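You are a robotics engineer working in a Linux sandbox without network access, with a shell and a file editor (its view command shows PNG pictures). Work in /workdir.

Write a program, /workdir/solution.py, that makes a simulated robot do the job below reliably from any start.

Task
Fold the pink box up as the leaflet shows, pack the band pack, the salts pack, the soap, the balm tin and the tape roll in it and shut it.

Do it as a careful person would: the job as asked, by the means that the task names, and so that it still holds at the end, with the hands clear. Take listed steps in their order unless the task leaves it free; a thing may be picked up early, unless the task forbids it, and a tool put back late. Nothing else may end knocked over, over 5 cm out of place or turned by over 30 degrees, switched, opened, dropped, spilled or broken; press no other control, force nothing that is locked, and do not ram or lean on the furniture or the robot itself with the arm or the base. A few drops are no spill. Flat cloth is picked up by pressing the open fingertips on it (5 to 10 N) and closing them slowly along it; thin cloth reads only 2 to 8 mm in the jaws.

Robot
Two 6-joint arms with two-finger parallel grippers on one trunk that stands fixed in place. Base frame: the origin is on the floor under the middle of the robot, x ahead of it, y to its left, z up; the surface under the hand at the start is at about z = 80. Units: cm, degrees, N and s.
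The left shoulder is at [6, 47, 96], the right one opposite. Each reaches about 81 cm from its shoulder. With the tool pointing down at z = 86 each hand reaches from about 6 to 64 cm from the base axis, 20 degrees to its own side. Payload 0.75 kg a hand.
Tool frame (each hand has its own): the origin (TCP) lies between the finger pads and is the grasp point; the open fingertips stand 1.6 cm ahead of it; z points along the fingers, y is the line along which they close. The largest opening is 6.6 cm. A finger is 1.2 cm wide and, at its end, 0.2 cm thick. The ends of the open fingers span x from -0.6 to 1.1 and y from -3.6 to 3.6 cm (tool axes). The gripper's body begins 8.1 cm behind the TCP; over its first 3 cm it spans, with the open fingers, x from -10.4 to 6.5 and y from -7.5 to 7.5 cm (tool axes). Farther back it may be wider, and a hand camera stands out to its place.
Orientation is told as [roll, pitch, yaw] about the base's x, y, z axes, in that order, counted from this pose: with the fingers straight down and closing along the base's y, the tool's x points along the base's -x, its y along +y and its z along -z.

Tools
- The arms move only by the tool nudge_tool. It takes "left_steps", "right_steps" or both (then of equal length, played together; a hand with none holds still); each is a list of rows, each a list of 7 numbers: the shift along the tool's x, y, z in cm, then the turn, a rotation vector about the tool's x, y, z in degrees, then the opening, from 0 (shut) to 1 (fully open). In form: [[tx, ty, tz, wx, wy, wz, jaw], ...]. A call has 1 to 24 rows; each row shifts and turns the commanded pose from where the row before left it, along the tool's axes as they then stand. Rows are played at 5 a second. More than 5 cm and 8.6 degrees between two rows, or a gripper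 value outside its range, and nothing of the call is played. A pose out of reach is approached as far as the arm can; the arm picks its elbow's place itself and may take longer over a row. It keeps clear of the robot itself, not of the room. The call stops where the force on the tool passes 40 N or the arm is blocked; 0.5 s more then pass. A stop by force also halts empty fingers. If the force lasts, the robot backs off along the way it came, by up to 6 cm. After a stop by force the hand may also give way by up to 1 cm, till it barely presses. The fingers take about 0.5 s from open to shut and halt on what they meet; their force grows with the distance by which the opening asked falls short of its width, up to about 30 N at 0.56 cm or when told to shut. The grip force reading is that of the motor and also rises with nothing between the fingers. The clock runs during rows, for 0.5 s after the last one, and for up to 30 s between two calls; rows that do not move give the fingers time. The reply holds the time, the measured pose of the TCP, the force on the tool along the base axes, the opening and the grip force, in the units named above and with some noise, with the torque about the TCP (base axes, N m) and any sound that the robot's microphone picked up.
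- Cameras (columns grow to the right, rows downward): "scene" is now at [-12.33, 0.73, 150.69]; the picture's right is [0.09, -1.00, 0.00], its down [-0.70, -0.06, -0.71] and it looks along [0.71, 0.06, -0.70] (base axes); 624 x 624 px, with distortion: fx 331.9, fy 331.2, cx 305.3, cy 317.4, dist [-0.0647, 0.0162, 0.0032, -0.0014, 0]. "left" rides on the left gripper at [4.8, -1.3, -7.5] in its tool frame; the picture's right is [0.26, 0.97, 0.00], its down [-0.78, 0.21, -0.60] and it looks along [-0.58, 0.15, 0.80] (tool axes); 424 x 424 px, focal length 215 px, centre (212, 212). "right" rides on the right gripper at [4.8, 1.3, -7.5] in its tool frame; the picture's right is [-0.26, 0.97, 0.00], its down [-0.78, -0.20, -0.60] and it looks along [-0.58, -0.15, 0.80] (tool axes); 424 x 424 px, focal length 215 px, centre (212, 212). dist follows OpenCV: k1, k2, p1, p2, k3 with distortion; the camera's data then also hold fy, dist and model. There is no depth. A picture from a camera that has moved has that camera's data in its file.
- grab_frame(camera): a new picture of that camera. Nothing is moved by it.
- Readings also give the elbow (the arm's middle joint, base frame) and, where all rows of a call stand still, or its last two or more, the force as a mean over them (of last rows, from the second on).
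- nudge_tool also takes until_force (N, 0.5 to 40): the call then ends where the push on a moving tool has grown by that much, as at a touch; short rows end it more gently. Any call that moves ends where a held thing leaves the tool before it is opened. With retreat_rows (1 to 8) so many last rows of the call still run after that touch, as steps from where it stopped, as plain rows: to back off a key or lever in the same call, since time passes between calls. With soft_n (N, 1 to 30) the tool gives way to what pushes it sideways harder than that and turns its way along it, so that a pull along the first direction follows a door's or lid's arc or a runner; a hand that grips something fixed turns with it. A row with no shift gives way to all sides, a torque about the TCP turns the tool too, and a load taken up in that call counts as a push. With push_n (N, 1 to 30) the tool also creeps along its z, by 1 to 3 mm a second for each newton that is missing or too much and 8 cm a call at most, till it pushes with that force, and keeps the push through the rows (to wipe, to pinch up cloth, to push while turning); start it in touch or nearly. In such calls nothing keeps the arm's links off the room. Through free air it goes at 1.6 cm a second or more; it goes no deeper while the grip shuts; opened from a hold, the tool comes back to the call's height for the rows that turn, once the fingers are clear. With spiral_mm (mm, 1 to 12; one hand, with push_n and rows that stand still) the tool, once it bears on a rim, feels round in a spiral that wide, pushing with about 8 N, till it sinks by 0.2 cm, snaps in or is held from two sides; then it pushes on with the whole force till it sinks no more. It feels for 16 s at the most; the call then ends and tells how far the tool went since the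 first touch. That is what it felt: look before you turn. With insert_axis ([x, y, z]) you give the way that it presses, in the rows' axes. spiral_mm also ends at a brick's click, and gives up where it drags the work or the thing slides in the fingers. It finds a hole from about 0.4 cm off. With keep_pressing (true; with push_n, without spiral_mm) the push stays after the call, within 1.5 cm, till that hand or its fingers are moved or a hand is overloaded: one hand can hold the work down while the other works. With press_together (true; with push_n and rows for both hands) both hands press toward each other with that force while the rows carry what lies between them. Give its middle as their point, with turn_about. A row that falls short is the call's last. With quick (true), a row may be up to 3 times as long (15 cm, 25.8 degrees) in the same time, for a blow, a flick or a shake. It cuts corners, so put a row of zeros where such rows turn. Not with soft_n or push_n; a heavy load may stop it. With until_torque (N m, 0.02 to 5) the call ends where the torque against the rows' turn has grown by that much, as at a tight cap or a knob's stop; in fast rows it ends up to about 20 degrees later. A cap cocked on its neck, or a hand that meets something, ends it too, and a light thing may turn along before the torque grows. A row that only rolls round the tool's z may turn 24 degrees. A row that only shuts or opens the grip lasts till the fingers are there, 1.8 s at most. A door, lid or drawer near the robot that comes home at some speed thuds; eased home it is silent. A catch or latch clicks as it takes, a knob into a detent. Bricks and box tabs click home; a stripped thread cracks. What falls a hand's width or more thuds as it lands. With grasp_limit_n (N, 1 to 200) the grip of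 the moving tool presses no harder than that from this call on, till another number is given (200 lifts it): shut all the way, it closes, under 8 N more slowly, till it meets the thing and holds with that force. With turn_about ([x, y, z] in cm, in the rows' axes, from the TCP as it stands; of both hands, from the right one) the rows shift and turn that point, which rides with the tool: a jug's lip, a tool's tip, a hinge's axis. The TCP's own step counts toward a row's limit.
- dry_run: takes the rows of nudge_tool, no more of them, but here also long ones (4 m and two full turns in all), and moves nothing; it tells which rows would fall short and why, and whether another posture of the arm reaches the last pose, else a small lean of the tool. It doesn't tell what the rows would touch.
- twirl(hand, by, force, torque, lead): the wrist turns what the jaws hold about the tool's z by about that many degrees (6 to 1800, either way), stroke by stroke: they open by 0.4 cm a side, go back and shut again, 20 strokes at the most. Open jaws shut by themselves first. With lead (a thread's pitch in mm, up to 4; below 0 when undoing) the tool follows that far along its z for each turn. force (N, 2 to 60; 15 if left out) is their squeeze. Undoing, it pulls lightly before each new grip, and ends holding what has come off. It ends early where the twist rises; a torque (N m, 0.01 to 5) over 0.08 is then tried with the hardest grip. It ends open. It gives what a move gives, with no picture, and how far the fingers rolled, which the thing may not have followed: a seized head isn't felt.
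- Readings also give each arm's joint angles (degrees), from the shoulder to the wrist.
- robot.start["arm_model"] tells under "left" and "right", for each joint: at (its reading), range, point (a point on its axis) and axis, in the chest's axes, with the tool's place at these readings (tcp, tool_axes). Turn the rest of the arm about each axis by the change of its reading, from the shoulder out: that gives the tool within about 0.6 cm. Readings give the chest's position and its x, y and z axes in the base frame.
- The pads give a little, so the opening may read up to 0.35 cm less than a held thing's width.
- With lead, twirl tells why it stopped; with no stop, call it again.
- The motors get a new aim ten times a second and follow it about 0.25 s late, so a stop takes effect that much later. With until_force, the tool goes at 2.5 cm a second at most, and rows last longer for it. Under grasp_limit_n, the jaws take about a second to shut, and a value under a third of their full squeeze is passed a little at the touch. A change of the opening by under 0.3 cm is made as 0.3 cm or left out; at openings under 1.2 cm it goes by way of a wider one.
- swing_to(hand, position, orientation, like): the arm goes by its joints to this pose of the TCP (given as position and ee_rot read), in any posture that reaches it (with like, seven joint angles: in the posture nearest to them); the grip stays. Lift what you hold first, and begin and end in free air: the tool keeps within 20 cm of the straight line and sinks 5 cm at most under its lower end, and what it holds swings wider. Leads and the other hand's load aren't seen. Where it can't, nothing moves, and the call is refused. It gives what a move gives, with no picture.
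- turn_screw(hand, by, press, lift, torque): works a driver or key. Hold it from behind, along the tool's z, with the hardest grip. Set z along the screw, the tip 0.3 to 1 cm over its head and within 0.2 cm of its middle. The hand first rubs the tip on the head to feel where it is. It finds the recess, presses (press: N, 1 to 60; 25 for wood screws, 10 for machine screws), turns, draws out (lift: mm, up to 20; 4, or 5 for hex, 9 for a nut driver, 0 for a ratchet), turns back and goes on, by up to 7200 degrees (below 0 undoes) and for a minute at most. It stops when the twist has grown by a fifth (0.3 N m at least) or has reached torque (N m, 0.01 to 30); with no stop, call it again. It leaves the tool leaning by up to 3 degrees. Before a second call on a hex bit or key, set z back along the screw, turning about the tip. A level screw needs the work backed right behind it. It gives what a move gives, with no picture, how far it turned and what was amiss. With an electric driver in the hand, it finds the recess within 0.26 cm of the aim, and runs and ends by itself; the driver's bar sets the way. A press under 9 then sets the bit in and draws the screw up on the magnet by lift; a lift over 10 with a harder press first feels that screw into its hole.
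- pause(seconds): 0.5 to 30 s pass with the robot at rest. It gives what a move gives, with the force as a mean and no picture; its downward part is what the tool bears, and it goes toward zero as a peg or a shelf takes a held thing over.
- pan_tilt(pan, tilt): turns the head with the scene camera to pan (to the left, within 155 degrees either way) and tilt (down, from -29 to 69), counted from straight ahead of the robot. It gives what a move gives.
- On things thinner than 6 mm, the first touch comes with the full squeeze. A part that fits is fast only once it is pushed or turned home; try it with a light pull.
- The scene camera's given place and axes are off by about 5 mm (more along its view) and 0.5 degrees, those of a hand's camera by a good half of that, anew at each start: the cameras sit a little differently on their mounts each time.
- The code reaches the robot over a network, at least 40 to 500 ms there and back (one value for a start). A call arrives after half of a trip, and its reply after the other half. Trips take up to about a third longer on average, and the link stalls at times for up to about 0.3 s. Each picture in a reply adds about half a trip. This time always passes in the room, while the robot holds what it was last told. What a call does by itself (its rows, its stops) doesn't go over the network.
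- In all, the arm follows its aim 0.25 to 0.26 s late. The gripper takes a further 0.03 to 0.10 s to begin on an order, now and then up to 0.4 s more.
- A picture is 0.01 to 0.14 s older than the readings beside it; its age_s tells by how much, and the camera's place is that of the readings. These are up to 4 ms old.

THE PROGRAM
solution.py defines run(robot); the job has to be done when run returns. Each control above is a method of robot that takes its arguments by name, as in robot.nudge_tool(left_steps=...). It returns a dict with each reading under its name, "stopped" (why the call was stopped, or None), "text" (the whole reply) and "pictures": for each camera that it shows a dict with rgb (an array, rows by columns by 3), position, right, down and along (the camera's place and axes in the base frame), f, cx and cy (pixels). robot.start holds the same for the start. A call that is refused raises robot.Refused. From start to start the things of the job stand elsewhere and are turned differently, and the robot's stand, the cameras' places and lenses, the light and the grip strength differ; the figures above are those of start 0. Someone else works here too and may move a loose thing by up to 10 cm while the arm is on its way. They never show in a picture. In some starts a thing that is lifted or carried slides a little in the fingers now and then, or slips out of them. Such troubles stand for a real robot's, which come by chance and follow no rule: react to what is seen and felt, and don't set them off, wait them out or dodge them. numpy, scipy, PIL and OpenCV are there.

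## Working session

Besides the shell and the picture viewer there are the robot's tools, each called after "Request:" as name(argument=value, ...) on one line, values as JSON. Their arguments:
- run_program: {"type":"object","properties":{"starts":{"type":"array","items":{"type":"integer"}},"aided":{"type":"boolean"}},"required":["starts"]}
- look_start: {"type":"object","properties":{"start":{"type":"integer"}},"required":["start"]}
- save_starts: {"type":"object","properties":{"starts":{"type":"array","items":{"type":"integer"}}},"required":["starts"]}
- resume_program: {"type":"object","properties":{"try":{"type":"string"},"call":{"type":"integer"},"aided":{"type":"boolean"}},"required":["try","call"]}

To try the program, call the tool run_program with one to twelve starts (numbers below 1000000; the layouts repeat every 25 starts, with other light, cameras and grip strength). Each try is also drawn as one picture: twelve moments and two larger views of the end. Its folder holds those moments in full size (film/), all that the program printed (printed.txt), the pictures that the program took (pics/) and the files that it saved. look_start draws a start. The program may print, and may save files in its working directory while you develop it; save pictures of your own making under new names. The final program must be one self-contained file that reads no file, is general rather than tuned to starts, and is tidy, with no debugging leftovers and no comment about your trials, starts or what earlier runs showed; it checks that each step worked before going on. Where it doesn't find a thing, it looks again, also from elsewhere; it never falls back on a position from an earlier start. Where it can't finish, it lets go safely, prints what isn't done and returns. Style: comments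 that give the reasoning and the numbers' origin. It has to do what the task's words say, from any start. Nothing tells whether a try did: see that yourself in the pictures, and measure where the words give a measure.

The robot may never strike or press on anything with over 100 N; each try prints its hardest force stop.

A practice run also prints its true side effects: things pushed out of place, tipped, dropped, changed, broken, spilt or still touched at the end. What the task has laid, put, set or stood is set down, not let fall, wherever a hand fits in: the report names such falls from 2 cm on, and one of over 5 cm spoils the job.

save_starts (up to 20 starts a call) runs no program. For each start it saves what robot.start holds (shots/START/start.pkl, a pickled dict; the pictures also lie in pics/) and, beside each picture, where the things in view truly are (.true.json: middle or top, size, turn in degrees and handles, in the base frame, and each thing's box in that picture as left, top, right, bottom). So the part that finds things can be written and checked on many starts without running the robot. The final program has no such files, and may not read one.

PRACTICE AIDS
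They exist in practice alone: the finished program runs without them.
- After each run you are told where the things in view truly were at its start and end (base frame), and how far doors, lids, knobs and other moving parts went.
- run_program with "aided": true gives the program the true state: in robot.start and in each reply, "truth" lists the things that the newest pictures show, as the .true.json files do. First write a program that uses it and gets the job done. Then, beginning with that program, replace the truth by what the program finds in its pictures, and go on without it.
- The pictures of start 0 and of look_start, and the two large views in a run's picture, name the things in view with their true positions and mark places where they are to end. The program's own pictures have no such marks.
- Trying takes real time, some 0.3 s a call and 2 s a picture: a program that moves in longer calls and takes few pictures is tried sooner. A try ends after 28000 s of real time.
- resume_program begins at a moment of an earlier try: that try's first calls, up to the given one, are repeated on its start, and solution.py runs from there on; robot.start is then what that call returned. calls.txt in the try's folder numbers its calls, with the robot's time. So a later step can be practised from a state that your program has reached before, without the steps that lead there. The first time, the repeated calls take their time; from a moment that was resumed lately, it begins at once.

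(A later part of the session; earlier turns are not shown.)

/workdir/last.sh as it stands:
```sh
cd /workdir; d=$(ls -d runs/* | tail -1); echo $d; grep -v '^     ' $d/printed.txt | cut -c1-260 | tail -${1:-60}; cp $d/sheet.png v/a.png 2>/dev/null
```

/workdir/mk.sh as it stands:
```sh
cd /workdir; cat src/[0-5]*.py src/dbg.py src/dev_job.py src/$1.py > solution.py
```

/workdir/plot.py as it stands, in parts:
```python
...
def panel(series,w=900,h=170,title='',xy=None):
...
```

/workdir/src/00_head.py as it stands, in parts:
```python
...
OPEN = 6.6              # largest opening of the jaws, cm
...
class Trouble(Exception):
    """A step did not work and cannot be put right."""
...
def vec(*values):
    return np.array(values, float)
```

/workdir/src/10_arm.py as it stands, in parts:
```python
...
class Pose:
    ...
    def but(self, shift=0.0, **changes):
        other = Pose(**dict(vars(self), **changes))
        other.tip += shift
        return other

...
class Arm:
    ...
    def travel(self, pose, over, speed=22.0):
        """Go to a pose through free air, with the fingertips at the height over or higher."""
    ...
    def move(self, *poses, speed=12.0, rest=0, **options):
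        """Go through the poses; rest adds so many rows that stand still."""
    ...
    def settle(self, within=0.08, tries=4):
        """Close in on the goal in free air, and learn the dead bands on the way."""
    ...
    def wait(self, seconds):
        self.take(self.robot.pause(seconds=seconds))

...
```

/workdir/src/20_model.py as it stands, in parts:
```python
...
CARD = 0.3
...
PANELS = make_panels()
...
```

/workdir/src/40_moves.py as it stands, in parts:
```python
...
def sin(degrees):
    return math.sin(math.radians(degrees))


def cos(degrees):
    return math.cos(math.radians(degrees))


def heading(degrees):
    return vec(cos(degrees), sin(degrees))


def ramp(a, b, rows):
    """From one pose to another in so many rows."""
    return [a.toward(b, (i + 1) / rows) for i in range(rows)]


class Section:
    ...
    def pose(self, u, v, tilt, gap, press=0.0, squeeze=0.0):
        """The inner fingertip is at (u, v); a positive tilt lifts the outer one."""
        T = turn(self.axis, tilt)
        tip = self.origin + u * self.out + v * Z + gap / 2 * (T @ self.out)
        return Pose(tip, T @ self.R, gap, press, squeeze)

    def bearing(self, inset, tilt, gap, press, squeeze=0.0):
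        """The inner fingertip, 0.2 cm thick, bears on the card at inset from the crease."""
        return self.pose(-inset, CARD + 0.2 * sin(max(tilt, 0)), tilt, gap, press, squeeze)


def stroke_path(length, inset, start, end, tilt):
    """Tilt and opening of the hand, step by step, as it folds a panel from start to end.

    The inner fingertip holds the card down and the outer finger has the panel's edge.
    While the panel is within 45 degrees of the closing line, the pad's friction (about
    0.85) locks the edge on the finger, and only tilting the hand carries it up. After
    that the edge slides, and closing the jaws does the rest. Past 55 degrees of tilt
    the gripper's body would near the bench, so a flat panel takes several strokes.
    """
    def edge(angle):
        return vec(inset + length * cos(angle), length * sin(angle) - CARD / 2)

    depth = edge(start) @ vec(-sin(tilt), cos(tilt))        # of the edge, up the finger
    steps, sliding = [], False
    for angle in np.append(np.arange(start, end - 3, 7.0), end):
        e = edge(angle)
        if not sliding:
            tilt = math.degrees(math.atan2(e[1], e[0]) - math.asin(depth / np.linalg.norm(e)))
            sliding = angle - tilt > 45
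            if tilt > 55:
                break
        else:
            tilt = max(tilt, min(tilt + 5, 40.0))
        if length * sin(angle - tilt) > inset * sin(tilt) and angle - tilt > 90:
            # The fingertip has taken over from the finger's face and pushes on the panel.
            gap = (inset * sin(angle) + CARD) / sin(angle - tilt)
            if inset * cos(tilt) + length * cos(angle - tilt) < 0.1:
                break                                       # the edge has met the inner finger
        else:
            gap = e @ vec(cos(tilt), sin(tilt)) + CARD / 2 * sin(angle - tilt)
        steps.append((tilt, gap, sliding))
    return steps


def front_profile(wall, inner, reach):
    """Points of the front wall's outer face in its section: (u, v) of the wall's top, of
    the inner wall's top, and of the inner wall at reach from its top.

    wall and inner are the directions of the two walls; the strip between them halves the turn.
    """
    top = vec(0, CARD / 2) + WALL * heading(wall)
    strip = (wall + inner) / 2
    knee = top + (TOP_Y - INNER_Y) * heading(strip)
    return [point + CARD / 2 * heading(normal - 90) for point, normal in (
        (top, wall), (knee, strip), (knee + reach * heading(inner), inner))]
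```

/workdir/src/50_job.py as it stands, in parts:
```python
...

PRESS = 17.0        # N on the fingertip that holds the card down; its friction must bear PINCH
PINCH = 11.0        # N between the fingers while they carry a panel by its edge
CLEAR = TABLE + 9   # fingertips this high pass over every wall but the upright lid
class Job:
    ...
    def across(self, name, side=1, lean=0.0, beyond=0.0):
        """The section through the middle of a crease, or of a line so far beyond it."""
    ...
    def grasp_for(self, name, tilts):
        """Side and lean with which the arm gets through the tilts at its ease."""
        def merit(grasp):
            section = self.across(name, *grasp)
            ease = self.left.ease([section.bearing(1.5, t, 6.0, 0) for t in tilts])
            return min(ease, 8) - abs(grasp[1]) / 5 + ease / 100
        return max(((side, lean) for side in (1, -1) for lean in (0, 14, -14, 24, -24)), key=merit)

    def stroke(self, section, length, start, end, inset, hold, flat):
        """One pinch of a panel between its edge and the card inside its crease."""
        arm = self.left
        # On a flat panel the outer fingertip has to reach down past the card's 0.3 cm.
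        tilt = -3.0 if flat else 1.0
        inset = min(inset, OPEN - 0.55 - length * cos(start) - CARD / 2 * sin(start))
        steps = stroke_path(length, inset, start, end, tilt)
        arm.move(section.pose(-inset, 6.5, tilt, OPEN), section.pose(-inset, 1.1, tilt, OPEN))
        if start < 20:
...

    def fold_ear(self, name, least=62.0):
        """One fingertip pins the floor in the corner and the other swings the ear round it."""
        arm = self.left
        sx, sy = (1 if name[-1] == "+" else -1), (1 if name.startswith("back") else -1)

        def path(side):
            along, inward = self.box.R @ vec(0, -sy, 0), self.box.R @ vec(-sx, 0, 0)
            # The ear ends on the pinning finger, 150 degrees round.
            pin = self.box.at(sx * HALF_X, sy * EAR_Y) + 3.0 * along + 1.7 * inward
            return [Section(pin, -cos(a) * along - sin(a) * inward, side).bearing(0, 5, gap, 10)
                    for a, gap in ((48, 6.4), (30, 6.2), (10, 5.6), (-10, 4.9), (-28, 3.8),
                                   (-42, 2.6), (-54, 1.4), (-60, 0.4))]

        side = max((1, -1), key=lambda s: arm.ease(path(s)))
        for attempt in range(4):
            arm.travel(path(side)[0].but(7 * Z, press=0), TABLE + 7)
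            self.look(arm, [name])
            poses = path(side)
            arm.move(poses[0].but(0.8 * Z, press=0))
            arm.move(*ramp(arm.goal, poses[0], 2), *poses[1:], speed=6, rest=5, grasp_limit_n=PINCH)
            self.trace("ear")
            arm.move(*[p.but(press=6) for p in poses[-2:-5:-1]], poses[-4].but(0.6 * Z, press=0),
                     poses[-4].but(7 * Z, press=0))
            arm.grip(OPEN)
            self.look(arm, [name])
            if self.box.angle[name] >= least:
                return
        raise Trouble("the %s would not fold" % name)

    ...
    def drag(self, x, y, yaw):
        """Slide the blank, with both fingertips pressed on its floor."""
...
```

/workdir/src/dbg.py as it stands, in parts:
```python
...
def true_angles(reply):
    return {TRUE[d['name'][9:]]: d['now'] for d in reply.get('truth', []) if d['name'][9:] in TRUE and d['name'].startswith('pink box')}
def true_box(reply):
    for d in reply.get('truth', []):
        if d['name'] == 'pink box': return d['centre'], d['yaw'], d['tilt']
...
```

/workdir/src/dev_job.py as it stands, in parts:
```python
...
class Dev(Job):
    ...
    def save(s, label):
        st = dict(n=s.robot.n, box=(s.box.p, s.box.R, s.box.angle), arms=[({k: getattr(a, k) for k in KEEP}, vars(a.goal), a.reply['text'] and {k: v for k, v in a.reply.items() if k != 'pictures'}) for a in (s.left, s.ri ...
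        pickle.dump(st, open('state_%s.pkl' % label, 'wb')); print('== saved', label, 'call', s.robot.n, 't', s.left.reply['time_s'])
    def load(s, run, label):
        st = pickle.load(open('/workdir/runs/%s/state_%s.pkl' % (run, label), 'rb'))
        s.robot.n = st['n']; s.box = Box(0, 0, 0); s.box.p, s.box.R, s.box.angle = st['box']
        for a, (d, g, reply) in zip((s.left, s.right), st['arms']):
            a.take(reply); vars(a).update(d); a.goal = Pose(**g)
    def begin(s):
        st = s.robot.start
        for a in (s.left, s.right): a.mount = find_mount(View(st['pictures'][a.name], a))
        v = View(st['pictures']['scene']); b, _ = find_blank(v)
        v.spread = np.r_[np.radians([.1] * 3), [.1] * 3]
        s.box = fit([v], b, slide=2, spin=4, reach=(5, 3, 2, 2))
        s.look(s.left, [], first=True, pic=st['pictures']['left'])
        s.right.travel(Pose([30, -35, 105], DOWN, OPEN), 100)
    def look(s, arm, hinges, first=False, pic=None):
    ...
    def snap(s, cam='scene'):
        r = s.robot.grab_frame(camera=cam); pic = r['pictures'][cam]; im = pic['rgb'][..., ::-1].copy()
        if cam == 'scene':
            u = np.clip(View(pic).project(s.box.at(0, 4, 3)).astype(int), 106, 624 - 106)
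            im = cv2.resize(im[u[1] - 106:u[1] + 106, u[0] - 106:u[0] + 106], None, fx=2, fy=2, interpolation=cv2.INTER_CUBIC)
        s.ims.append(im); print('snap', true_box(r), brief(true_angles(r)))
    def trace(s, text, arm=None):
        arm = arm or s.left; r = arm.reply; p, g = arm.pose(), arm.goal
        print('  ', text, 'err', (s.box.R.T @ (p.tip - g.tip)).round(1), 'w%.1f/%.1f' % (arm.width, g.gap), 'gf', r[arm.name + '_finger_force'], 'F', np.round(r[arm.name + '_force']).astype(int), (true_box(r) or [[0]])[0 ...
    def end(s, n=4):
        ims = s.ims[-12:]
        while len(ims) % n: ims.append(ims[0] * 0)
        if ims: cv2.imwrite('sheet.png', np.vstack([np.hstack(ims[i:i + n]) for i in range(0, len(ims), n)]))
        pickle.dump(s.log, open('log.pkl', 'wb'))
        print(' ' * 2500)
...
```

```bash
cd /workdir; sh last.sh 70
```

```text
runs/017_start16
look 0 q0.91 312 tw [-1.5  1.3  1.8] box [50.3 24.1] -4.1 None 
   mv2 P0 lead[-0.1  0.7  0.2 -0.5 -0.4  0.4] err [-0.2 -0.1 -0.1] w6.6/6.6 gf 0.0 F [0 0 4] [49.6, 24.3] 
look 3 q0.91 129 tw [-1.8  1.5  4. ] box [49.6 24.3] -3.4 ([49.6, 24.3], -3.0) side-=0
   mv4 P0 lead[ 0.1  0.7  0.5 -0.6 -0.7  0.4] err [-0.2 -0.2  0.1] w6.6/6.6 gf 0.1 F [1 0 4] [49.6, 24.3] 
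   mv5 P0 lead[-0.1  0.6 -0.3 -0.9 -0.4  0.8] err [ 0.1 -0.2  0.1] w6.6/6.6 gf 0.1 F [-7  3  2] [49.6, 24.3] 
   mv6 P0 lead[ 0.   0.5  0.5 -0.6 -0.3  0.2] err [-0.1 -0.  -0.1] w6.6/6.6 gf 0.0 F [2 0 4] [49.6, 24.3] 
   mv7 P17 lead[ 0.   2.6  1.  -1.1 -0.7  0.3] err [-0.4  0.1  0.3] w6.6/6.6 gf 0.0 F [ 1  4 30] [49.6, 24.3] 
   STOP 8 stopped in row 2 (left hand): the force on the tool passed its limit at 45 N (the readings are from after the 
   mv8 P0 lead[0. 0. 0. 0. 0. 0.] err [0. 0. 0.] w6.2/6.6 gf 4.3 F [-1 -1  6] [49.5, 24.3] 
   mv9 P17 lead[-0.2  2.4 -0.6 -0.7 -0.8  0.6] err [ 0.2  0.4 -0.4] w4.8/5.6 gf 0.0 F [-16   6  22] [49.4, 24.3] 
   stroke err [ 0.2  0.4 -0.4] w4.8/5.6 gf 0.0 F [-16   6  22] [49.4, 24.3] 
   mv10 P0 lead[ 0.4 -1.2  0.2 -0.5  0.   0.4] err [ 0.1  0.2 -0.2] w6.6/6.6 gf 0.1 F [ 9 -3 -2] [49.9, 24.0] 
look 11 q0.93 111 tw [-2.   1.5  4.9] box [49.9 24.1] -3.2 ([49.9, 24.0], -3.0) side-=0
   mv12 P0 lead[ 0.3  0.7  0.4 -0.1 -0.2  0.3] err [0.1 0.  0.1] w6.6/6.6 gf 0.0 F [1 0 4] [49.9, 24.0] 
   mv13 P17 lead[ 0.5  2.6  1.1 -0.7 -0.6  0.3] err [-0.1  0.2  0.3] w6.6/6.6 gf 0.1 F [ 1  3 31] [49.9, 24.0] 
   STOP 14 stopped in row 2 (left hand): the force on the tool passed its limit at 46 N (the readings are from after the 
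   mv14 P0 lead[0. 0. 0. 0. 0. 0.] err [0. 0. 0.] w6.2/6.6 gf 2.6 F [-1  1  7] [49.9, 24.0] 
   mv15 P17 lead[-0.1  2.4 -0.3 -0.7 -1.1  0.6] err [ 0.3  0.4 -0.3] w5.0/5.6 gf 0.1 F [-17   6  23] [50.1, 23.9] 
   stroke err [ 0.3  0.4 -0.3] w5.0/5.6 gf 0.1 F [-17   6  23] [50.1, 23.9] 
   mv16 P0 lead[ 0.4 -1.3  0.2 -0.4  0.2  0.5] err [ 0.2  0.3 -0.2] w6.6/6.6 gf 0.1 F [ 9 -3 -1] [50.5, 23.7] 
look 17 q0.97 116 tw [-2.   1.5  4.9] box [50.5 23.7] -3.0 ([50.5, 23.7], -3.0) side-=0
   mv18 P0 lead[ 0.2  0.7  0.4 -0.1 -0.3  0.4] err [ 0.  -0.   0.1] w6.6/6.6 gf 0.1 F [ 1 -1  4] [50.5, 23.7] 
   mv19 P17 lead[ 0.4  2.6  1.  -0.8 -0.3  0.5] err [-0.1  0.2  0.3] w6.6/6.6 gf 0.0 F [ 2  2 33] [50.5, 23.7] 
   STOP 20 stopped in row 5 (left hand): the force on the tool passed its limit at 46 N (the readings are from after the 
   mv20 P0 lead[0. 0. 0. 0. 0. 0.] err [0. 0. 0.] w5.8/6.6 gf 4.3 F [-1  2  7] [50.5, 23.7] 
   mv21 P17 lead[-0.   2.4 -0.5 -0.8 -1.   0.4] err [ 0.2  0.4 -0.3] w4.5/5.2 gf 0.1 F [-16   7  24] [50.4, 23.6] 
   stroke err [ 0.2  0.4 -0.3] w4.5/5.2 gf 0.1 F [-16   7  24] [50.4, 23.6] 
   mv22 P0 lead[ 0.4 -1.2  0.1 -0.5  0.3  0.2] err [ 0.1  0.3 -0.2] w6.5/6.6 gf 0.0 F [ 8 -4 -2] [50.5, 23.4] 
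look 23 q0.98 117 tw [-2.1  1.6  5.1] box [50.5 23.4] -3.1 ([50.5, 23.4], -3.0) side-=0
   mv24 P0 lead[ 0.3  0.7  0.3  0.1 -0.2  0.2] err [-0.   0.1  0. ] w6.5/6.6 gf 0.0 F [1 0 4] [50.5, 23.4] 
   mv25 P17 lead[ 0.5  2.7  1.  -0.8  0.1  0.2] err [0.  0.2 0.3] w6.5/6.6 gf 0.1 F [ 6  0 35] [50.5, 23.4] 
   mv26 P17 lead[-0.   2.7  0.1 -0.8 -0.9 -0.3] err [-0.5  0.2  0.2] w5.5/6.6 gf 8.8 F [-13   7  31] [50.4, 23.4] 
   mv27 P17 lead[-0.1  1.8  0.2 -0.7 -1.5  0.3] err [ 0.3  0.4 -0.4] w3.8/4.8 gf 0.1 F [-11   5  22] [50.3, 23.4] 
   stroke err [ 0.3  0.4 -0.4] w3.8/4.8 gf 0.1 F [-11   5  22] [50.3, 23.4] 
   mv28 P0 lead[ 0.3 -1.2  0.2 -0.2  0.2 -0. ] err [ 0.1  0.2 -0.2] w6.6/6.6 gf 0.2 F [ 7 -4 -1] [51.0, 23.0] 
look 29 q0.96 113 tw [-2.2  1.5  4.5] box [51. 23.] -3.9 ([51.0, 23.0], -4.0) side-=0
   mv30 P0 lead[ 0.2  0.8  0.2  0.1 -0.   0. ] err [-0.  0.  0.] w6.6/6.6 gf 0.0 F [2 0 4] [51.0, 23.0] 
   mv31 P17 lead[ 0.3  2.6  1.2 -0.7 -0.2 -0. ] err [-0.   0.1  0.4] w6.6/6.6 gf 0.0 F [ 3  0 30] [51.0, 23.0] 
   STOP 32 stopped in row 5 (left hand): the force on the tool passed its limit at 46 N (the readings are from after the 
   mv32 P0 lead[0. 0. 0. 0. 0. 0.] err [0. 0. 0.] w5.6/6.6 gf 3.6 F [1 0 4] [50.8, 23.0] 
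   mv33 P17 lead[-0.1  2.1 -0.  -0.9 -1.1  0.5] err [ 0.4  0.3 -0.4] w4.0/5.0 gf 0.1 F [-12   5  22] [51.0, 23.0] side-=11
   stroke err [ 0.4  0.3 -0.4] w4.0/5.0 gf 0.1 F [-12   5  22] [51.0, 23.0] side-=11
   mv34 P0 lead[ 0.5 -1.3  0.1 -0.5  0.   0.7] err [ 0.1  0.3 -0.2] w6.6/6.6 gf 0.1 F [ 9 -5 -2] [51.4, 22.7] side-=11
look 35 q0.87 102 tw [-2.2  1.6  4.5] box [51.4 22.7] -4.0 ([51.4, 22.7], -4.0) side-=11
   mv36 P0 lead[ 0.1  0.7  0.3 -0.  -0.3  0.2] err [0.  0.1 0. ] w6.6/6.6 gf 0.1 F [ 1 -1  4] [51.4, 22.7] 
   mv37 P17 lead[ 0.4  2.4  1.2 -0.3  0.   0.1] err [0.1 0.3 0.2] w6.5/6.6 gf 0.0 F [ 3  1 28] [51.4, 22.7] 
   mv38 P17 lead[ 0.4  2.2  0.7 -0.1  0.4  0.6] err [0.2 0.3 0.2] w6.1/6.6 gf 8.9 F [ 1  3 18] [51.4, 22.7] 
   mv39 P17 lead[-0.1  2.6 -0.1 -0.8 -1.4  1.6] err [ 0.4  0.3 -0.1] w5.0/5.3 gf 7.9 F [-17   9  26] [51.7, 22.7] side-=74
   stroke err [ 0.4  0.3 -0.1] w5.0/5.3 gf 7.9 F [-17   9  26] [51.7, 22.7] side-=74
   mv40 P0 lead[ 0.2 -1.6  0.6 -0.1 -0.4 -0.1] err [ 0.1  0.2 -0.2] w6.6/6.6 gf 0.0 F [ 8 -4 -1] [52.3, 22.5] side-=35
look 41 q0.86 96 tw [-2.2  1.7  4.6] box [52.3 22.5] -3.0 ([52.3, 22.5], -3.0) side-=35
```

```bash
cd /workdir; cat > src/x6.py <<'E'
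def probe(J, name, tilts, press=12, pinch=9, inset=1.15):
    arm = J.left
    grasp = J.grasp_for(name, range(-3, 58, 10)); print(name, grasp)
    arm.travel(J.across(name, *grasp).pose(-2, 7.5, 0, OPEN), CLEAR)
    for tilt in tilts:
        J.look(arm, [name]); sec = J.across(name, *grasp)
        def show(t):
            p = arm.pose(); c = p.R[:, 1] * np.sign(p.R[:, 1] @ sec.out); m = p.tip - sec.origin
            i, o = m - c * p.gap / 2, m + c * p.gap / 2
            print('   %s in u%.2f v%.2f out u%.2f v%.2f tilt %.1f gap %.2f gf %.1f' % (t, i @ sec.out, i[2], o @ sec.out, o[2], math.degrees(math.asin(c[2])), p.gap, arm.reply['left_finger_force']), np.round(arm.reply['left_force']).astype(int), true_box(arm.reply)[0][:2])
        arm.move(sec.pose(-inset, 1.1, tilt, OPEN)); arm.settle(0.12, 2)
        down = sec.bearing(inset, tilt, OPEN, press).but(0.1 * Z)
        arm.move(*ramp(arm.goal, down, 3)); show('T%.1f press' % tilt)
        arm.move(down.but(squeeze=2.0), rest=4, grasp_limit_n=pinch); show('       shut')
        arm.move(arm.goal.but(press=0, gap=arm.width, squeeze=0), arm.goal.but(1 * Z, press=0, gap=arm.width, squeeze=0), sec.pose(-inset, 7.5, 0, OPEN))
def script(J):
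    J.begin(); J.drag(44, 26, J.box.yaw); J.save('drag')
    probe(J, 'side-', (1, 0, -1, -2))
    probe(J, 'side+', (1, 0, -1, -2, -3))
    probe(J, 'flap', (1, 0, -1, -2, -3), inset=1.9)
E
sh mk.sh x6
```

```text
(no output)
```

Request:
run_program(starts=[16], aided=true)

```text
start 16: the program ran to its end; ended at 129 s after 97 calls; force stops 0; side effects: none; picture: runs/018_start16/film.png
truly, at the start (base frame, cm): pink box middle [49.6, 24.3, 80.1], turned -3.0 degrees; band pack middle [48.5, -4.4, 81.5], turned -87.0 degrees; pink box inside top [49.6, 24.5, 80.3], turned -3.0 degrees; salts pack middle [41.1, -4.2, 81.6], turned -94.0 degrees; soap middle [33.8, -4.3, 81.3], turned -88.0 degrees; balm tin middle [45.0, -14.2, 81.3], turned -90.0 degrees; tape roll middle [36.5, -14.2, 81.6], turned -90.0 degrees; dark goods tray middle [41.0, -9.0, 80.5], turned -90.0 degrees; add key middle [58.1, -10.5, 85.9], slid to -0.0 (shut 0.0, open 0.2); start key middle [58.1, -14.5, 85.9], slid to -0.0 (shut 0.0, open 0.2); pink box left front ear middle [35.4, 14.3, 80.1], turned to -0.0 degrees (shut 90.0, open 0.0); pink box left side middle [36.0, 25.0, 80.1], turned to 0.0 degrees (shut 90.0, open 0.0); clear key middle [58.1, -18.5, 85.9], slid to -0.0 (shut 0.0, open 0.2); hold timer middle [57.5, -14.5, 82.9], turned -90.0 degrees; pink box left back ear middle [36.6, 35.6, 80.1], turned to 0.0 degrees (shut 90.0, open 0.0); strap ring middle [54.7, -24.5, 80.2], turned 0.0 degrees
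truly, at the end (base frame, cm): pink box middle [45.8, 26.3, 80.2], turned -6.0 degrees; band pack middle [48.5, -4.4, 81.5], turned -87.0 degrees; pink box inside top [45.8, 26.5, 80.3], turned -6.0 degrees; salts pack middle [41.1, -4.2, 81.6], turned -94.0 degrees; soap middle [33.8, -4.3, 81.3], turned -88.0 degrees; balm tin middle [45.0, -14.2, 81.3], turned -90.0 degrees; tape roll middle [36.5, -14.2, 81.6], turned -90.0 degrees; pink box lid flap middle [48.8, 56.6, 80.2], turned to 1.2 degrees (shut 90.0, open 0.0); pink box lid middle [47.9, 47.0, 80.1], turned to 0.0 degrees (shut 90.0, open 0.0); pink box left lid wing middle [35.4, 48.5, 80.2], turned to 0.0 degrees (shut 90.0, open 0.0); pink box right lid wing middle [60.4, 46.0, 80.2], turned to 0.1 degrees (shut 90.0, open 0.0); pink box back wall middle [46.9, 36.9, 80.2], turned to -0.0 degrees (shut 90.0, open 0.0); yoga block middle [66.5, 68.5, 83.8], turned -9.0 degrees; pink box left back ear middle [33.3, 38.2, 80.2], turned to 0.0 degrees (shut 90.0, open 0.0); pink box right back ear middle [60.4, 35.5, 80.2], turned to 0.0 degrees (shut 90.0, open 0.0); pink box left side middle [32.3, 27.7, 80.2], turned to 0.4 degrees (shut 90.0, open 0.0)
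truly, parts that move: add key slides from 0 (shut) to 2 (open) mm: -0 at the start, -0 to -0 on the way, -0 at the end; start key slides from 0 (shut) to 2 (open) mm: -0 at the start, -0 to -0 on the way, -0 at the end; pink box left front ear turns from 90 (shut) to 0 (open) degrees: -0 at the start, -0 to -0 on the way, 0 at the end; pink box left side turns from 90 (shut) to 0 (open) degrees: 0 at the start, 0 to 0.5 on the way, 0.4 at the end; clear key slides from 0 (shut) to 2 (open) mm: -0 at the start, -0 to -0 on the way, -0 at the end; pink box left back ear turns from 90 (shut) to 0 (open) degrees: 0 at the start, 0 to 0 on the way, 0 at the end; pink box front wall turns from 90 (shut) to 0 (open) degrees: -0 at the start, -0 to -0 on the way, -0 at the end; pink box wall top turns from 90 (shut) to 0 (open) degrees: -0 at the start, -0 to -0 on the way, 0 at the end
```

```bash
cd /workdir; sed -i "s/grep -v '^     '/grep -v '^          *$'/" last.sh; sh last.sh 70
```

```text
runs/018_start16
look 0 q0.91 312 tw [-1.5  1.3  1.8] box [50.3 24.1] -4.1 None 
look 3 q0.87 75 tw [-2.1  1.1  3.4] box [49.6 24.3] -3.3 ([49.6, 24.3], -3.0) 
   dragged err [-0.  -0.1  0.1] w6.6/6.6 gf 0.1 F [10 -5  2] [45.4, 25.6] 
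== saved drag call 6 t 11.0
side- (-1, 0)
look 8 q0.98 108 tw [-2.   1.1  4.3] box [45.5 25.6] -5.2 ([45.4, 25.6], -5.0) side-=0
   T1.0 press in u-0.92 v0.39 out u5.60 v0.55 tilt 1.4 gap 6.52 gf 0.1 [ 0  0 20] [45.4, 25.6]
          shut in u-0.44 v0.42 out u4.24 v0.46 tilt 0.4 gap 4.68 gf 1.2 [0 2 8] [45.0, 25.6]
look 15 q0.98 114 tw [-2.   1.2  4.7] box [44.9 25.7] -5.1 ([44.8, 25.6], -5.0) side-=0
   T0.0 press in u-0.91 v0.38 out u5.61 v0.39 tilt 0.1 gap 6.52 gf 0.0 [-2 -1 17] [44.8, 25.6]
          shut in u-0.80 v0.40 out u5.04 v0.39 tilt -0.0 gap 5.85 gf 6.0 [-4  3 14] [44.7, 25.6]
look 20 q0.97 111 tw [-2.   1.1  5. ] box [44.7 25.7] -5.1 ([44.7, 25.6], -5.0) side-=0
   T-1.0 press in u-0.80 v0.44 out u5.67 v0.36 tilt -0.7 gap 6.47 gf 0.1 [-6  1 20] [44.8, 25.5]
          shut in u-0.72 v0.43 out u4.94 v0.33 tilt -1.0 gap 5.66 gf 8.0 [-8  7 15] [44.7, 25.5]
look 26 q0.98 112 tw [-2.1  1.1  4.9] box [44.9 25.6] -5.1 ([44.9, 25.5], -5.0) side-=0
   T-2.0 press in u-0.82 v0.46 out u5.70 v0.28 tilt -1.6 gap 6.52 gf 0.0 [ 0  2 20] [44.9, 25.5]
          shut in u-0.71 v0.47 out u4.99 v0.28 tilt -1.9 gap 5.71 gf 8.2 [-5  6 18] [44.9, 25.5]
side+ (-1, 0)
look 33 q0.90 79 tw [-2.2  0.5  3.6] box [45.  25.3] -4.9 ([45.1, 25.4], -5.0) side+=0
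   T1.0 press in u-1.39 v0.41 out u5.22 v0.44 tilt 0.3 gap 6.61 gf 0.2 [-10   6  16] [45.1, 25.4]
          shut in u-1.28 v0.37 out u4.94 v0.38 tilt 0.1 gap 6.22 gf 5.5 [-9  4 20] [45.2, 25.4]
look 40 q0.88 74 tw [-2.4  0.5  3.3] box [45.1 25.3] -5.0 ([45.2, 25.4], -5.0) side+=0
   T0.0 press in u-1.36 v0.39 out u5.18 v0.32 tilt -0.5 gap 6.55 gf 0.5 [ 1  1 18] [45.2, 25.4]
          shut in u-1.30 v0.38 out u4.97 v0.29 tilt -0.8 gap 6.27 gf 5.8 [ 6 -3 21] [45.2, 25.4]
look 47 q0.94 77 tw [-2.5  0.6  3.2] box [45.2 25.3] -5.0 ([45.2, 25.4], -5.0) side+=0
   T-1.0 press in u-1.25 v0.35 out u5.22 v0.20 tilt -1.3 gap 6.47 gf 0.0 [ 1  1 17] [45.2, 25.4]
          shut in u-1.23 v0.34 out u4.93 v0.15 tilt -1.8 gap 6.16 gf 5.5 [-3  3 17] [45.2, 25.4]
look 52 q0.95 77 tw [-2.5  0.7  3.2] box [45.2 25.3] -5.1 ([45.2, 25.4], -5.0) side+=0
   T-2.0 press in u-1.28 v0.29 out u5.12 v-0.01 tilt -2.7 gap 6.41 gf 0.1 [ 9 -4 19] [45.2, 25.4]
          shut in u-1.11 v0.29 out u5.05 v0.02 tilt -2.5 gap 6.16 gf 5.8 [ 7 -2 17] [45.3, 25.3]
look 59 q0.96 78 tw [-2.7  0.7  3.1] box [45.3 25.3] -5.0 ([45.3, 25.4], -5.0) side+=0
   T-3.0 press in u-1.07 v0.36 out u5.30 v-0.00 tilt -3.2 gap 6.38 gf 0.1 [-15   5  16] [45.3, 25.4]
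          shut in u-0.51 v0.29 out u5.08 v0.00 tilt -2.9 gap 5.60 gf 8.1 [ 4 -1 15] [45.4, 25.3]
flap (-1, 0)
look 66 q1.00 45 tw [-2.9 -0.   4.3] box [45.  25.4] -5.1 ([45.1, 25.4], -5.0) flap=0
   T1.0 press in u-2.07 v0.43 out u4.51 v0.51 tilt 0.7 gap 6.58 gf 0.0 [-1  2 22] [45.1, 25.4]
          shut in u-1.77 v0.38 out u3.27 v0.38 tilt 0.0 gap 5.04 gf 3.1 [-7 -6 19] [45.3, 25.6]
look 73 q0.96 44 tw [-2.9 -0.2  4.4] box [45.4 25.9] -5.0 ([45.4, 25.9], -5.0) flap=0
   T0.0 press in u-1.97 v0.40 out u4.58 v0.38 tilt -0.2 gap 6.55 gf 0.1 [ 1  1 21] [45.4, 25.9]
          shut in u-1.83 v0.40 out u3.00 v0.35 tilt -0.6 gap 4.84 gf 1.6 [-10  -4  18] [45.4, 26.0]
look 79 q1.00 46 tw [-2.8 -0.3  4.5] box [45.5 26.1] -5.0 ([45.5, 26.1], -5.0) flap=0
   T-1.0 press in u-1.99 v0.40 out u4.59 v0.28 tilt -1.1 gap 6.58 gf 0.1 [ 5  4 22] [45.5, 26.1]
          shut in u-1.96 v0.40 out u4.12 v0.24 tilt -1.5 gap 6.08 gf 8.5 [-15  -5  18] [45.5, 26.1]
look 86 q1.00 45 tw [-2.7 -0.3  4.5] box [45.7 26.2] -5.0 ([45.7, 26.2], -5.0) flap=0
   T-2.0 press in u-1.95 v0.32 out u4.62 v0.10 tilt -1.9 gap 6.58 gf 0.0 [ 1  3 20] [45.7, 26.2]
          shut in u-1.90 v0.33 out u4.03 v0.02 tilt -2.9 gap 5.94 gf 6.2 [-11  -1  14] [45.7, 26.2]
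look 92 q1.00 43 tw [-2.7 -0.3  4.6] box [45.7 26.2] -5.1 ([45.7, 26.2], -5.0) flap=1
   T-3.0 press in u-2.20 v0.37 out u4.33 v-0.06 tilt -3.8 gap 6.55 gf 0.2 [ 2 -1 22] [45.7, 26.2]
          shut in u-1.51 v0.30 out u4.14 v-0.02 tilt -3.3 gap 5.66 gf 6.3 [-5 -1 16] [45.8, 26.4]
```

```bash
cd /workdir; python3 - <<'E'
s=open('src/40_moves.py').read()
old=s[s.index("    def bearing(self"):s.index("def front_profile")]
new='''    def bearing(self, inset, tilt, gap, press, squeeze=0.0):
        """The inner fingertip bears on the card at inset from the crease."""
        return self.pose(-inset, tip_height(tilt), tilt, gap, press, squeeze)


def tip_height(tilt):
    """Of a fingertip's inner corner on the card: tips are 0.2 cm thick, and touch 0.1 cm early."""
    return CARD + 0.1 + 0.2 * sin(max(tilt, 0))


def stroke_path(length, inset, start, end, tilt):
    """Fold angle, tilt and opening of the hand, step by step, from start to end.

    The inner fingertip holds the card down and the outer finger has the panel's edge.
    While the panel is within 45 degrees of the closing line, the pad's friction (about
    0.85) locks the edge on the finger, and only tilting the hand carries it up. After
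    that the edge slides, and closing the jaws does the rest. Past 55 degrees of tilt
    the gripper's body would near the bench, so a flat panel takes several strokes.
    """
    def edge(angle):
        return vec(inset, CARD / 2 - tip_height(tilt)) + length * heading(angle)

    depth = edge(start) @ heading(tilt + 90)        # of the edge, up the finger
    steps, sliding = [], False
    for angle in np.append(np.arange(start, end - 3, 7.0), end):
        e = edge(angle)
        if not sliding:
            tilt = math.degrees(math.atan2(e[1], e[0]) - math.asin(depth / np.linalg.norm(e)))
            sliding = angle - tilt > 45
            if tilt > 55:
                break
        else:
            tilt = max(tilt, min(tilt + 5, 45.0))
        if angle - tilt <= 90:
            gap = e @ heading(tilt) + CARD / 2 * sin(angle - tilt)
        elif e @ heading(tilt) > 0.1:
            # The fingertip has taken over from the finger's face and pushes on the panel.
            gap = (e @ heading(angle - 90) + CARD / 2) / sin(angle - tilt)
        else:
            break                                   # the edge has met the inner finger
        steps.append((angle, tilt, gap, sliding))
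    return steps


def spring_back(angle):
    """Where a crease comes to rest after being bent so far; it keeps more if held."""
    return max(0.0, 0.55 * (angle - 13))


'''
s=s.replace(old,new); open('src/40_moves.py','w').write(s)
s=open('src/50_job.py').read()
s=s.replace("PRESS = 17.0 ","PRESS = 12.0 ").replace("PINCH = 11.0 ","PINCH = 9.0  ")
old=s[s.index("    def stroke(self"):s.index("    def fold_ear")]
new='''    def stroke(self, section, length, start, end, inset, hold, tilt):
        """One pinch of a panel between its edge and the card inside its crease.

        Returns by how many degrees a flat panel wants another tilt at the next try.
        """
        arm = self.left
        inset = min(inset, OPEN - 0.55 - length * cos(start) - CARD / 2 * sin(start))
        steps = stroke_path(length, inset, start, end, tilt)
        arm.move(section.pose(-inset, 6.5, tilt, OPEN), section.pose(-inset, 1.1, tilt, OPEN))
        if start < 20:
            arm.settle(0.12, 2)
        arm.move(*ramp(arm.goal, section.bearing(inset, tilt, OPEN, PRESS), 3))
        spare, amiss = 0.0, 0.0
        if not steps[0][3]:
            # The jaws close till the outer finger has the edge, and tell where it lies.
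            before = arm.pose()
            arm.move(arm.goal.but(squeeze=OPEN - steps[0][2] + 1.3), rest=4, grasp_limit_n=PINCH)
            now = arm.pose()
            slid = (now.tip - before.tip) @ section.out + (before.gap - now.gap) / 2
            spare = now.gap - steps[0][2]
            if start < 4 and spare < -0.8:
                amiss = -0.9        # the outer fingertip went over the card
            if start < 4 and slid > 0.5 and (before.gap - now.gap) < slid + 0.35:
                amiss = 0.9         # it stuck on the bench, and the inner one slid
            self.trace("pinch slid %.2f spare %.2f amiss %.1f" % (slid, spare, amiss))
            section.origin += section.out * ((now.tip - section.origin) @ section.out - now.gap / 2 + inset)
            arm.goal = section.bearing(inset, tilt, now.gap, PRESS, 0.7)
        if not amiss:
            path = [section.bearing(inset, t, gap + (0 if sliding else spare), PRESS,
                                    0.1 if sliding else 0.7) for _, t, gap, sliding in steps[1:]]
            done = arm.move(*ramp(arm.goal, path[0], 2), *path[1:], speed=7, grasp_limit_n=PINCH)
            if done and hold:
                arm.wait(hold)
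            self.trace("stroke %.0f" % steps[-1][0])
            # The panel is eased back to rest while the blank is still held, or it would jump.
            back = [section.bearing(inset, t, min(OPEN, gap + 0.4), 4) for angle, t, gap, _ in steps
                    if angle > spring_back(steps[-1][0]) - 7]
            if done:
                arm.move(*back[::-1], speed=8)
        # Jaws that open while tilted would drive the lower finger into the bench: lift first.
        lifted = arm.goal.but(0.8 * Z, gap=arm.width, press=0.0, squeeze=0.0)
        arm.move(*ramp(arm.goal.but(gap=arm.width, squeeze=0.0), lifted, 2),
                 lifted.but(1.5 * Z, gap=min(OPEN, arm.width + 1.5)), section.pose(-inset, 7.5, 0, OPEN))
        return amiss

    def fold(self, name, least, end, hold=3.0):
        """Fold a panel till it stays at least so far up, bending it to end for that.

        The card keeps about 0.55 of a fold, and 0.6 of one that is held for some seconds.
        """
        arm = self.left
        crease, hinges, beyond, lead, inset = name, [name], 0.0, 0.0, None
        length = PANELS[name].length
        if name == "inner":         # the two creases of the wall's top act as one between them
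            crease, hinges, beyond, length, inset = "top", ["top", "inner"], 0.33, 5.1, 4.0
        elif name == "front":       # the bent top of the wall serves as its edge
            length, lead, inset = 5.5, 5.0, 2.0
        grasp = self.grasp_for(crease, range(-3, 58, 10))
        arm.travel(self.across(crease, *grasp, beyond).pose(-2, 7.5, 0, OPEN), CLEAR)
        # On a flat panel the outer fingertip has to hover below the card's face: of the
        # 2.6 degrees that the card's thickness makes across the jaws, it takes two thirds.
        dip = -1.8
        for _ in range(10):
            self.look(arm, hinges)
            angle = max(0.0, sum(self.box.angle[h] for h in hinges))
            if angle >= least:
                return
            dip += self.stroke(self.across(crease, *grasp, beyond), length, angle + lead, end + lead,
                               inset or length + 0.2, hold if angle > 22 else 0,
                               min(1.0, dip + angle / 4))
        raise Trouble("the %s panel would not fold" % name)

'''
s=s.replace(old,new); open('src/50_job.py','w').write(s)
E
cat > src/x5.py <<'E'
def script(J):
    J.begin(); J.drag(43, 27, J.box.yaw); J.save('drag')
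    J.fold('side-', 78, 150); J.save('side-'); J.fold('side+', 78, 150); J.snap(); J.save('sides')
    for e in ('front ear+', 'back ear+', 'back ear-', 'front ear-'): J.fold_ear(e)
    J.snap(); J.save('ears')
E
sh mk.sh x5
```

```text
(no output)
```

Request:
run_program(starts=[16], aided=true)

```text
start 16: the program ran to its end; ended at 120 s after 68 calls; force stops 0; side effects: none; picture: runs/019_start16/film.png
truly, at the start (base frame, cm): pink box middle [49.6, 24.3, 80.1], turned -3.0 degrees; band pack middle [48.5, -4.4, 81.5], turned -87.0 degrees; pink box inside top [49.6, 24.5, 80.3], turned -3.0 degrees; salts pack middle [41.1, -4.2, 81.6], turned -94.0 degrees; soap middle [33.8, -4.3, 81.3], turned -88.0 degrees; balm tin middle [45.0, -14.2, 81.3], turned -90.0 degrees; tape roll middle [36.5, -14.2, 81.6], turned -90.0 degrees; dark goods tray middle [41.0, -9.0, 80.5], turned -90.0 degrees; add key middle [58.1, -10.5, 85.9], slid to -0.0 (shut 0.0, open 0.2); start key middle [58.1, -14.5, 85.9], slid to -0.0 (shut 0.0, open 0.2); pink box left front ear middle [35.4, 14.3, 80.1], turned to -0.0 degrees (shut 90.0, open 0.0); pink box left side middle [36.0, 25.0, 80.1], turned to 0.0 degrees (shut 90.0, open 0.0); clear key middle [58.1, -18.5, 85.9], slid to -0.0 (shut 0.0, open 0.2); hold timer middle [57.5, -14.5, 82.9], turned -90.0 degrees; pink box left back ear middle [36.6, 35.6, 80.1], turned to 0.0 degrees (shut 90.0, open 0.0); strap ring middle [54.7, -24.5, 80.2], turned 0.0 degrees
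truly, at the end (base frame, cm): pink box middle [47.0, 24.5, 80.2], turned -2.0 degrees; band pack middle [48.5, -4.4, 81.5], turned -87.0 degrees; pink box inside top [47.0, 24.7, 80.3], turned -2.0 degrees; salts pack middle [41.1, -4.2, 81.6], turned -94.0 degrees; soap middle [33.8, -4.3, 81.3], turned -88.0 degrees; balm tin middle [45.0, -14.2, 81.3], turned -90.0 degrees; tape roll middle [36.5, -14.2, 81.6], turned -90.0 degrees; pink box right side middle [60.6, 24.1, 80.2], turned to 0.0 degrees (shut 90.0, open 0.0); pink box right back ear middle [60.9, 34.7, 80.2], turned to 0.1 degrees (shut 90.0, open 0.0); pink box right front ear middle [60.3, 13.4, 80.2], turned to 0.0 degrees (shut 90.0, open 0.0); pink box front wall middle [46.7, 13.9, 80.2], turned to 0.0 degrees (shut 90.0, open 0.0); pink box back wall middle [47.3, 35.1, 80.1], turned to -0.0 degrees (shut 90.0, open 0.0); pink box wall top middle [46.6, 11.1, 80.2], turned to -0.0 degrees (shut 90.0, open 0.0); pink box inner wall middle [46.6, 8.3, 80.2], turned to -0.0 degrees (shut 90.0, open 0.0); pink box right lid wing middle [60.2, 45.2, 80.2], turned to 0.0 degrees (shut 90.0, open 0.0); pink box left side middle [35.7, 24.8, 82.6], turned to 85.3 degrees (shut 90.0, open 0.0)
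truly, parts that move: add key slides from 0 (shut) to 2 (open) mm: -0 at the start, -0 to -0 on the way, -0 at the end; start key slides from 0 (shut) to 2 (open) mm: -0 at the start, -0 to -0 on the way, -0 at the end; pink box left front ear turns from 90 (shut) to 0 (open) degrees: -0 at the start, -32 to 0.1 on the way, -11.2 at the end; pink box left side turns from 90 (shut) to 0 (open) degrees: 0 at the start, 0 to 147.9 on the way, 85.3 at the end; clear key slides from 0 (shut) to 2 (open) mm: -0 at the start, -0 to -0 on the way, -0 at the end; pink box left back ear turns from 90 (shut) to 0 (open) degrees: 0 at the start, -32 to 0.1 on the way, -11.2 at the end; pink box front wall turns from 90 (shut) to 0 (open) degrees: -0 at the start, -0 to 0.1 on the way, 0 at the end; pink box wall top turns from 90 (shut) to 0 (open) degrees: -0 at the start, -0 to -0 on the way, -0 at the end
```

```bash
cd /workdir; sh last.sh 70
```

```text
runs/019_start16
look 0 q0.91 312 tw [-1.5  1.3  1.8] box [50.3 24.1] -4.1 None 
look 3 q0.86 74 tw [-2.1  1.1  3.4] box [49.6 24.3] -3.3 ([49.6, 24.3], -3.0) 
   dragged err [-0.  -0.1  0. ] w6.6/6.6 gf 0.0 F [11 -5  2] [44.4, 26.3] 
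== saved drag call 6 t 11.4
look 8 q0.95 104 tw [-1.9  1.1  4.4] box [44.5 26.4] -5.2 ([44.4, 26.3], -5.0) side-=0
   pinch slid 0.11 spare -0.21 amiss 0.0 err [ 0.   0.1 -0.1] w5.8/6.6 gf 8.5 F [-4  5 12] [44.3, 26.3] 
   stroke 63 err [ 0.2 -0.  -0.5] w4.2/5.0 gf 0.1 F [-11   6  12] [44.4, 26.1] 
look 15 q0.96 108 tw [-1.9  1.1  4.7] box [44.7 26.2] -4.1 ([44.6, 26.2], -4.0) side-=0
   pinch slid 0.12 spare -0.29 amiss 0.0 err [-0.   0.1 -0.1] w5.8/6.6 gf 8.0 F [-2  5 13] [44.5, 26.2] 
   stroke 63 err [ 0.2  0.1 -0.5] w4.2/5.0 gf 0.1 F [-11   7  14] [44.6, 25.9] 
look 24 q0.98 109 tw [-2.   1.   4.4] box [44.9 25.8] -4.0 ([44.8, 25.8], -4.0) side-=0
   pinch slid 0.12 spare -0.32 amiss 0.0 err [-0.   0.2 -0. ] w5.7/6.6 gf 8.1 F [-8  6 14] [44.7, 25.8] 
   stroke 63 err [ 0.2  0.1 -0.4] w4.2/4.9 gf 0.0 F [-12   8  14] [44.8, 25.6] 
look 32 q0.95 106 tw [-2.   1.1  5. ] box [44.9 25.5] -3.1 ([44.9, 25.5], -3.0) side-=0
   pinch slid 0.07 spare -0.26 amiss 0.0 err [ 0. -0.  0.] w5.8/6.6 gf 8.2 F [-3  2 13] [44.9, 25.5] 
   stroke 63 err [ 0.2  0.2 -0.5] w4.1/5.0 gf 0.1 F [-10   4  13] [45.0, 25.4] side-=11
look 41 q0.91 101 tw [-2.   1.   4.9] box [45.2 25.3] -3.0 ([45.2, 25.3], -3.0) side-=11
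   pinch slid 0.19 spare -0.24 amiss 0.0 err [-0.   0.1 -0. ] w5.8/6.6 gf 7.4 F [-3  7 12] [45.1, 25.2] 
   stroke 74 err [ 0.1  0.2 -0.1] w5.0/4.8 gf 6.5 F [-14   7  22] [45.4, 25.1] side-=70
look 50 q0.84 92 tw [-1.9  1.1  4.4] box [45.5 25. ] -2.9 ([45.5, 25.0], -3.0) side-=32
   pinch slid 0.24 spare -0.55 amiss 0.0 err [-0.   0.2 -0. ] w5.5/6.6 gf 5.8 F [-5  3 13] [45.4, 25.0] 
   stroke 144 err [ 0.   0.3 -0.1] w0.9/0.9 gf 7.0 F [-6  3 20] [45.5, 24.9] side-=137 backE-=-4 frontE-=-4
look 58 q0.97 85 tw [-2.   1.1  4.8] box [46.1 24.6] -2.1 ([46.1, 24.6], -2.0) side-=77
   stroke 150 err [-0.1  0.  -0.2] w2.4/2.3 gf 5.8 F [-16   5  19] [46.5, 24.5] side-=148 backE-=-32 frontE-=-32
look 65 q0.91 95 tw [-2.1  1.1  4.3] box [47.  24.5] -1.9 ([47.0, 24.5], -2.0) side-=85
== saved side- call 65 t 111.2
look 68 q0.89 75 tw [-2.2  0.6  3. ] box [46.9 24.4] -1.9 ([47.0, 24.5], -2.0) side+=0
~~~~~~^^^^^^^^^^^^^^^^^^^^^^^^^^^^^^^^^^^^^^^^^^^^^^^^^^^^^^^^^^^^^^^^^^^^^^^
                       inset or length + 0.2, hold if angle > 22 else 0,
                       ^^^^^^^^^^^^^^^^^^^^^^^^^^^^^^^^^^^^^^^^^^^^^^^^^
                       min(1.0, dip + angle / 4))
                       ^^^^^^^^^^^^^^^^^^^^^^^^^^
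  File "solution.py", line 856, in stroke
    arm.move(section.pose(-inset, 6.5, tilt, OPEN), section.pose(-inset, 1.1, tilt, OPEN))
    ~~~~~~~~^^^^^^^^^^^^^^^^^^^^^^^^^^^^^^^^^^^^^^^^^^^^^^^^^^^^^^^^^^^^^^^^^^^^^^^^^^^^^^
  File "solution.py", line 1031, in mv
    r = _m(*p, **k)
  File "solution.py", line 260, in move
    rows, states = self.plan(poses, speed)
                   ~~~~~~~~~^^^^^^^^^^^^^^
  File "solution.py", line 193, in plan
    raise Trouble("a pose is out of the %s arm's reach" % self.name)
<run_path>.Trouble: a pose is out of the left arm's reach
```

```bash
cd /workdir; cat > src/x6.py <<'E'
def probe(J, name, trials, inset=1.15):
    arm = J.left
    grasp = J.grasp_for(name, range(-3, 58, 10)); print(name, grasp)
    arm.travel(J.across(name, *grasp).pose(-2, 7.5, 0, OPEN), CLEAR)
    for tilt, press, pinch, tilts in trials:
        J.look(arm, [name]); sec = J.across(name, *grasp)
        def show(t):
            p = arm.pose(); c = p.R[:, 1] * np.sign(p.R[:, 1] @ sec.out); m = p.tip - sec.origin
            i, o = m - c * p.gap / 2, m + c * p.gap / 2
            print('   %s in u%.2f v%.2f out u%.2f v%.2f tilt %.1f gap %.2f gf %.1f' % (t, i @ sec.out, i[2], o @ sec.out, o[2], math.degrees(math.asin(c[2])), p.gap, arm.reply['left_finger_force']), np.round(arm.reply['left_force']).astype(int), true_box(arm.reply)[0][0], 'A', true_angles(arm.reply)[name])
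        arm.move(sec.pose(-inset, 1.1, tilt, OPEN)); arm.settle(0.12, 2)
        arm.move(*ramp(arm.goal, sec.bearing(inset, tilt, OPEN, press), 3)); show('T%.1f P%d G%d' % (tilt, press, pinch))
        if pinch:
            arm.move(arm.goal.but(squeeze=OPEN), rest=4, grasp_limit_n=pinch); show('shut')
        now = arm.pose()
        sec.origin += sec.out * ((now.tip - sec.origin) @ sec.out - now.gap / 2 + inset)
        for t in tilts:
            arm.move(sec.bearing(inset, t, now.gap, press, OPEN if pinch else 0)); show('t%.1f' % t)
        arm.move(arm.goal.but(press=0, gap=arm.width, squeeze=0), arm.goal.but(1 * Z, press=0, gap=arm.width, squeeze=0), sec.pose(-inset, 7.5, 0, OPEN))
def script(J):
    J.load('019_start16', 'drag')
    probe(J, 'side-', [(0, 12, 0, (-1, -2, -3, -4, -5, -6, -4, -3, -2, -1, 0)), (-1.8, 12, 9, (-1, 0, 1, 2, 4, 6, 8)), (-2.6, 14, 6, (-1, 0, 1, 2, 4, 6, 8)), (-2.6, 14, 9, (8,)), (-1.8, 14, 12, (8,))])
E
sh mk.sh x6
```

```text
(no output)
```

Request:
resume_program(try="runs/019_start16", call=6, aided=true)

```text
start 16: the program ran to its end; ended at 73 s after 57 calls; force stops 0; side effects: none; picture: runs/020_start16/film.png
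truly, at the start (base frame, cm): pink box middle [49.6, 24.3, 80.1], turned -3.0 degrees; band pack middle [48.5, -4.4, 81.5], turned -87.0 degrees; pink box inside top [49.6, 24.5, 80.3], turned -3.0 degrees; salts pack middle [41.1, -4.2, 81.6], turned -94.0 degrees; soap middle [33.8, -4.3, 81.3], turned -88.0 degrees; balm tin middle [45.0, -14.2, 81.3], turned -90.0 degrees; tape roll middle [36.5, -14.2, 81.6], turned -90.0 degrees; dark goods tray middle [41.0, -9.0, 80.5], turned -90.0 degrees; add key middle [58.1, -10.5, 85.9], slid to -0.0 (shut 0.0, open 0.2); start key middle [58.1, -14.5, 85.9], slid to -0.0 (shut 0.0, open 0.2); pink box left front ear middle [35.4, 14.3, 80.1], turned to -0.0 degrees (shut 90.0, open 0.0); pink box left side middle [36.0, 25.0, 80.1], turned to 0.0 degrees (shut 90.0, open 0.0); clear key middle [58.1, -18.5, 85.9], slid to -0.0 (shut 0.0, open 0.2); hold timer middle [57.5, -14.5, 82.9], turned -90.0 degrees; pink box left back ear middle [36.6, 35.6, 80.1], turned to 0.0 degrees (shut 90.0, open 0.0); strap ring middle [54.7, -24.5, 80.2], turned 0.0 degrees
truly, at the end (base frame, cm): pink box middle [44.7, 25.8, 80.2], turned -4.0 degrees; band pack middle [48.5, -4.4, 81.5], turned -87.0 degrees; pink box inside top [44.7, 26.0, 80.3], turned -4.0 degrees; salts pack middle [41.1, -4.2, 81.6], turned -94.0 degrees; soap middle [33.8, -4.3, 81.3], turned -88.0 degrees; balm tin middle [45.0, -14.2, 81.3], turned -90.0 degrees; tape roll middle [36.5, -14.2, 81.6], turned -90.0 degrees; pink box left side middle [31.1, 26.8, 80.2], turned to 0.0 degrees (shut 90.0, open 0.0); pink box left back ear middle [31.9, 37.4, 80.2], turned to 0.0 degrees (shut 90.0, open 0.0); pink box left front ear middle [30.3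, 16.1, 80.2], turned to 0.0 degrees (shut 90.0, open 0.0); pink box back wall middle [45.4, 36.4, 80.1], turned to -0.0 degrees (shut 90.0, open 0.0); pink box front wall middle [43.9, 15.2, 80.2], turned to 0.0 degrees (shut 90.0, open 0.0); pink box wall top middle [43.7, 12.5, 80.2], turned to -0.0 degrees (shut 90.0, open 0.0); pink box left lid wing middle [33.6, 47.7, 80.2], turned to 0.0 degrees (shut 90.0, open 0.0); pink box inner wall middle [43.5, 9.7, 80.2], turned to -0.0 degrees (shut 90.0, open 0.0); pink box lid middle [46.2, 46.5, 80.1], turned to 0.0 degrees (shut 90.0, open 0.0)
truly, parts that move: add key slides from 0 (shut) to 2 (open) mm: -0 at the start, -0 to -0 on the way, -0 at the end; start key slides from 0 (shut) to 2 (open) mm: -0 at the start, -0 to -0 on the way, -0 at the end; pink box left front ear turns from 90 (shut) to 0 (open) degrees: -0 at the start, -0 to -0 on the way, 0 at the end; pink box left side turns from 90 (shut) to 0 (open) degrees: 0 at the start, -0.2 to 12.4 on the way, 0 at the end; clear key slides from 0 (shut) to 2 (open) mm: -0 at the start, -0 to -0 on the way, -0 at the end; pink box left back ear turns from 90 (shut) to 0 (open) degrees: 0 at the start, 0 to 0 on the way, 0 at the end; pink box front wall turns from 90 (shut) to 0 (open) degrees: -0 at the start, -0 to -0 on the way, 0 at the end; pink box wall top turns from 90 (shut) to 0 (open) degrees: -0 at the start, -0 to -0 on the way, -0 at the end
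```

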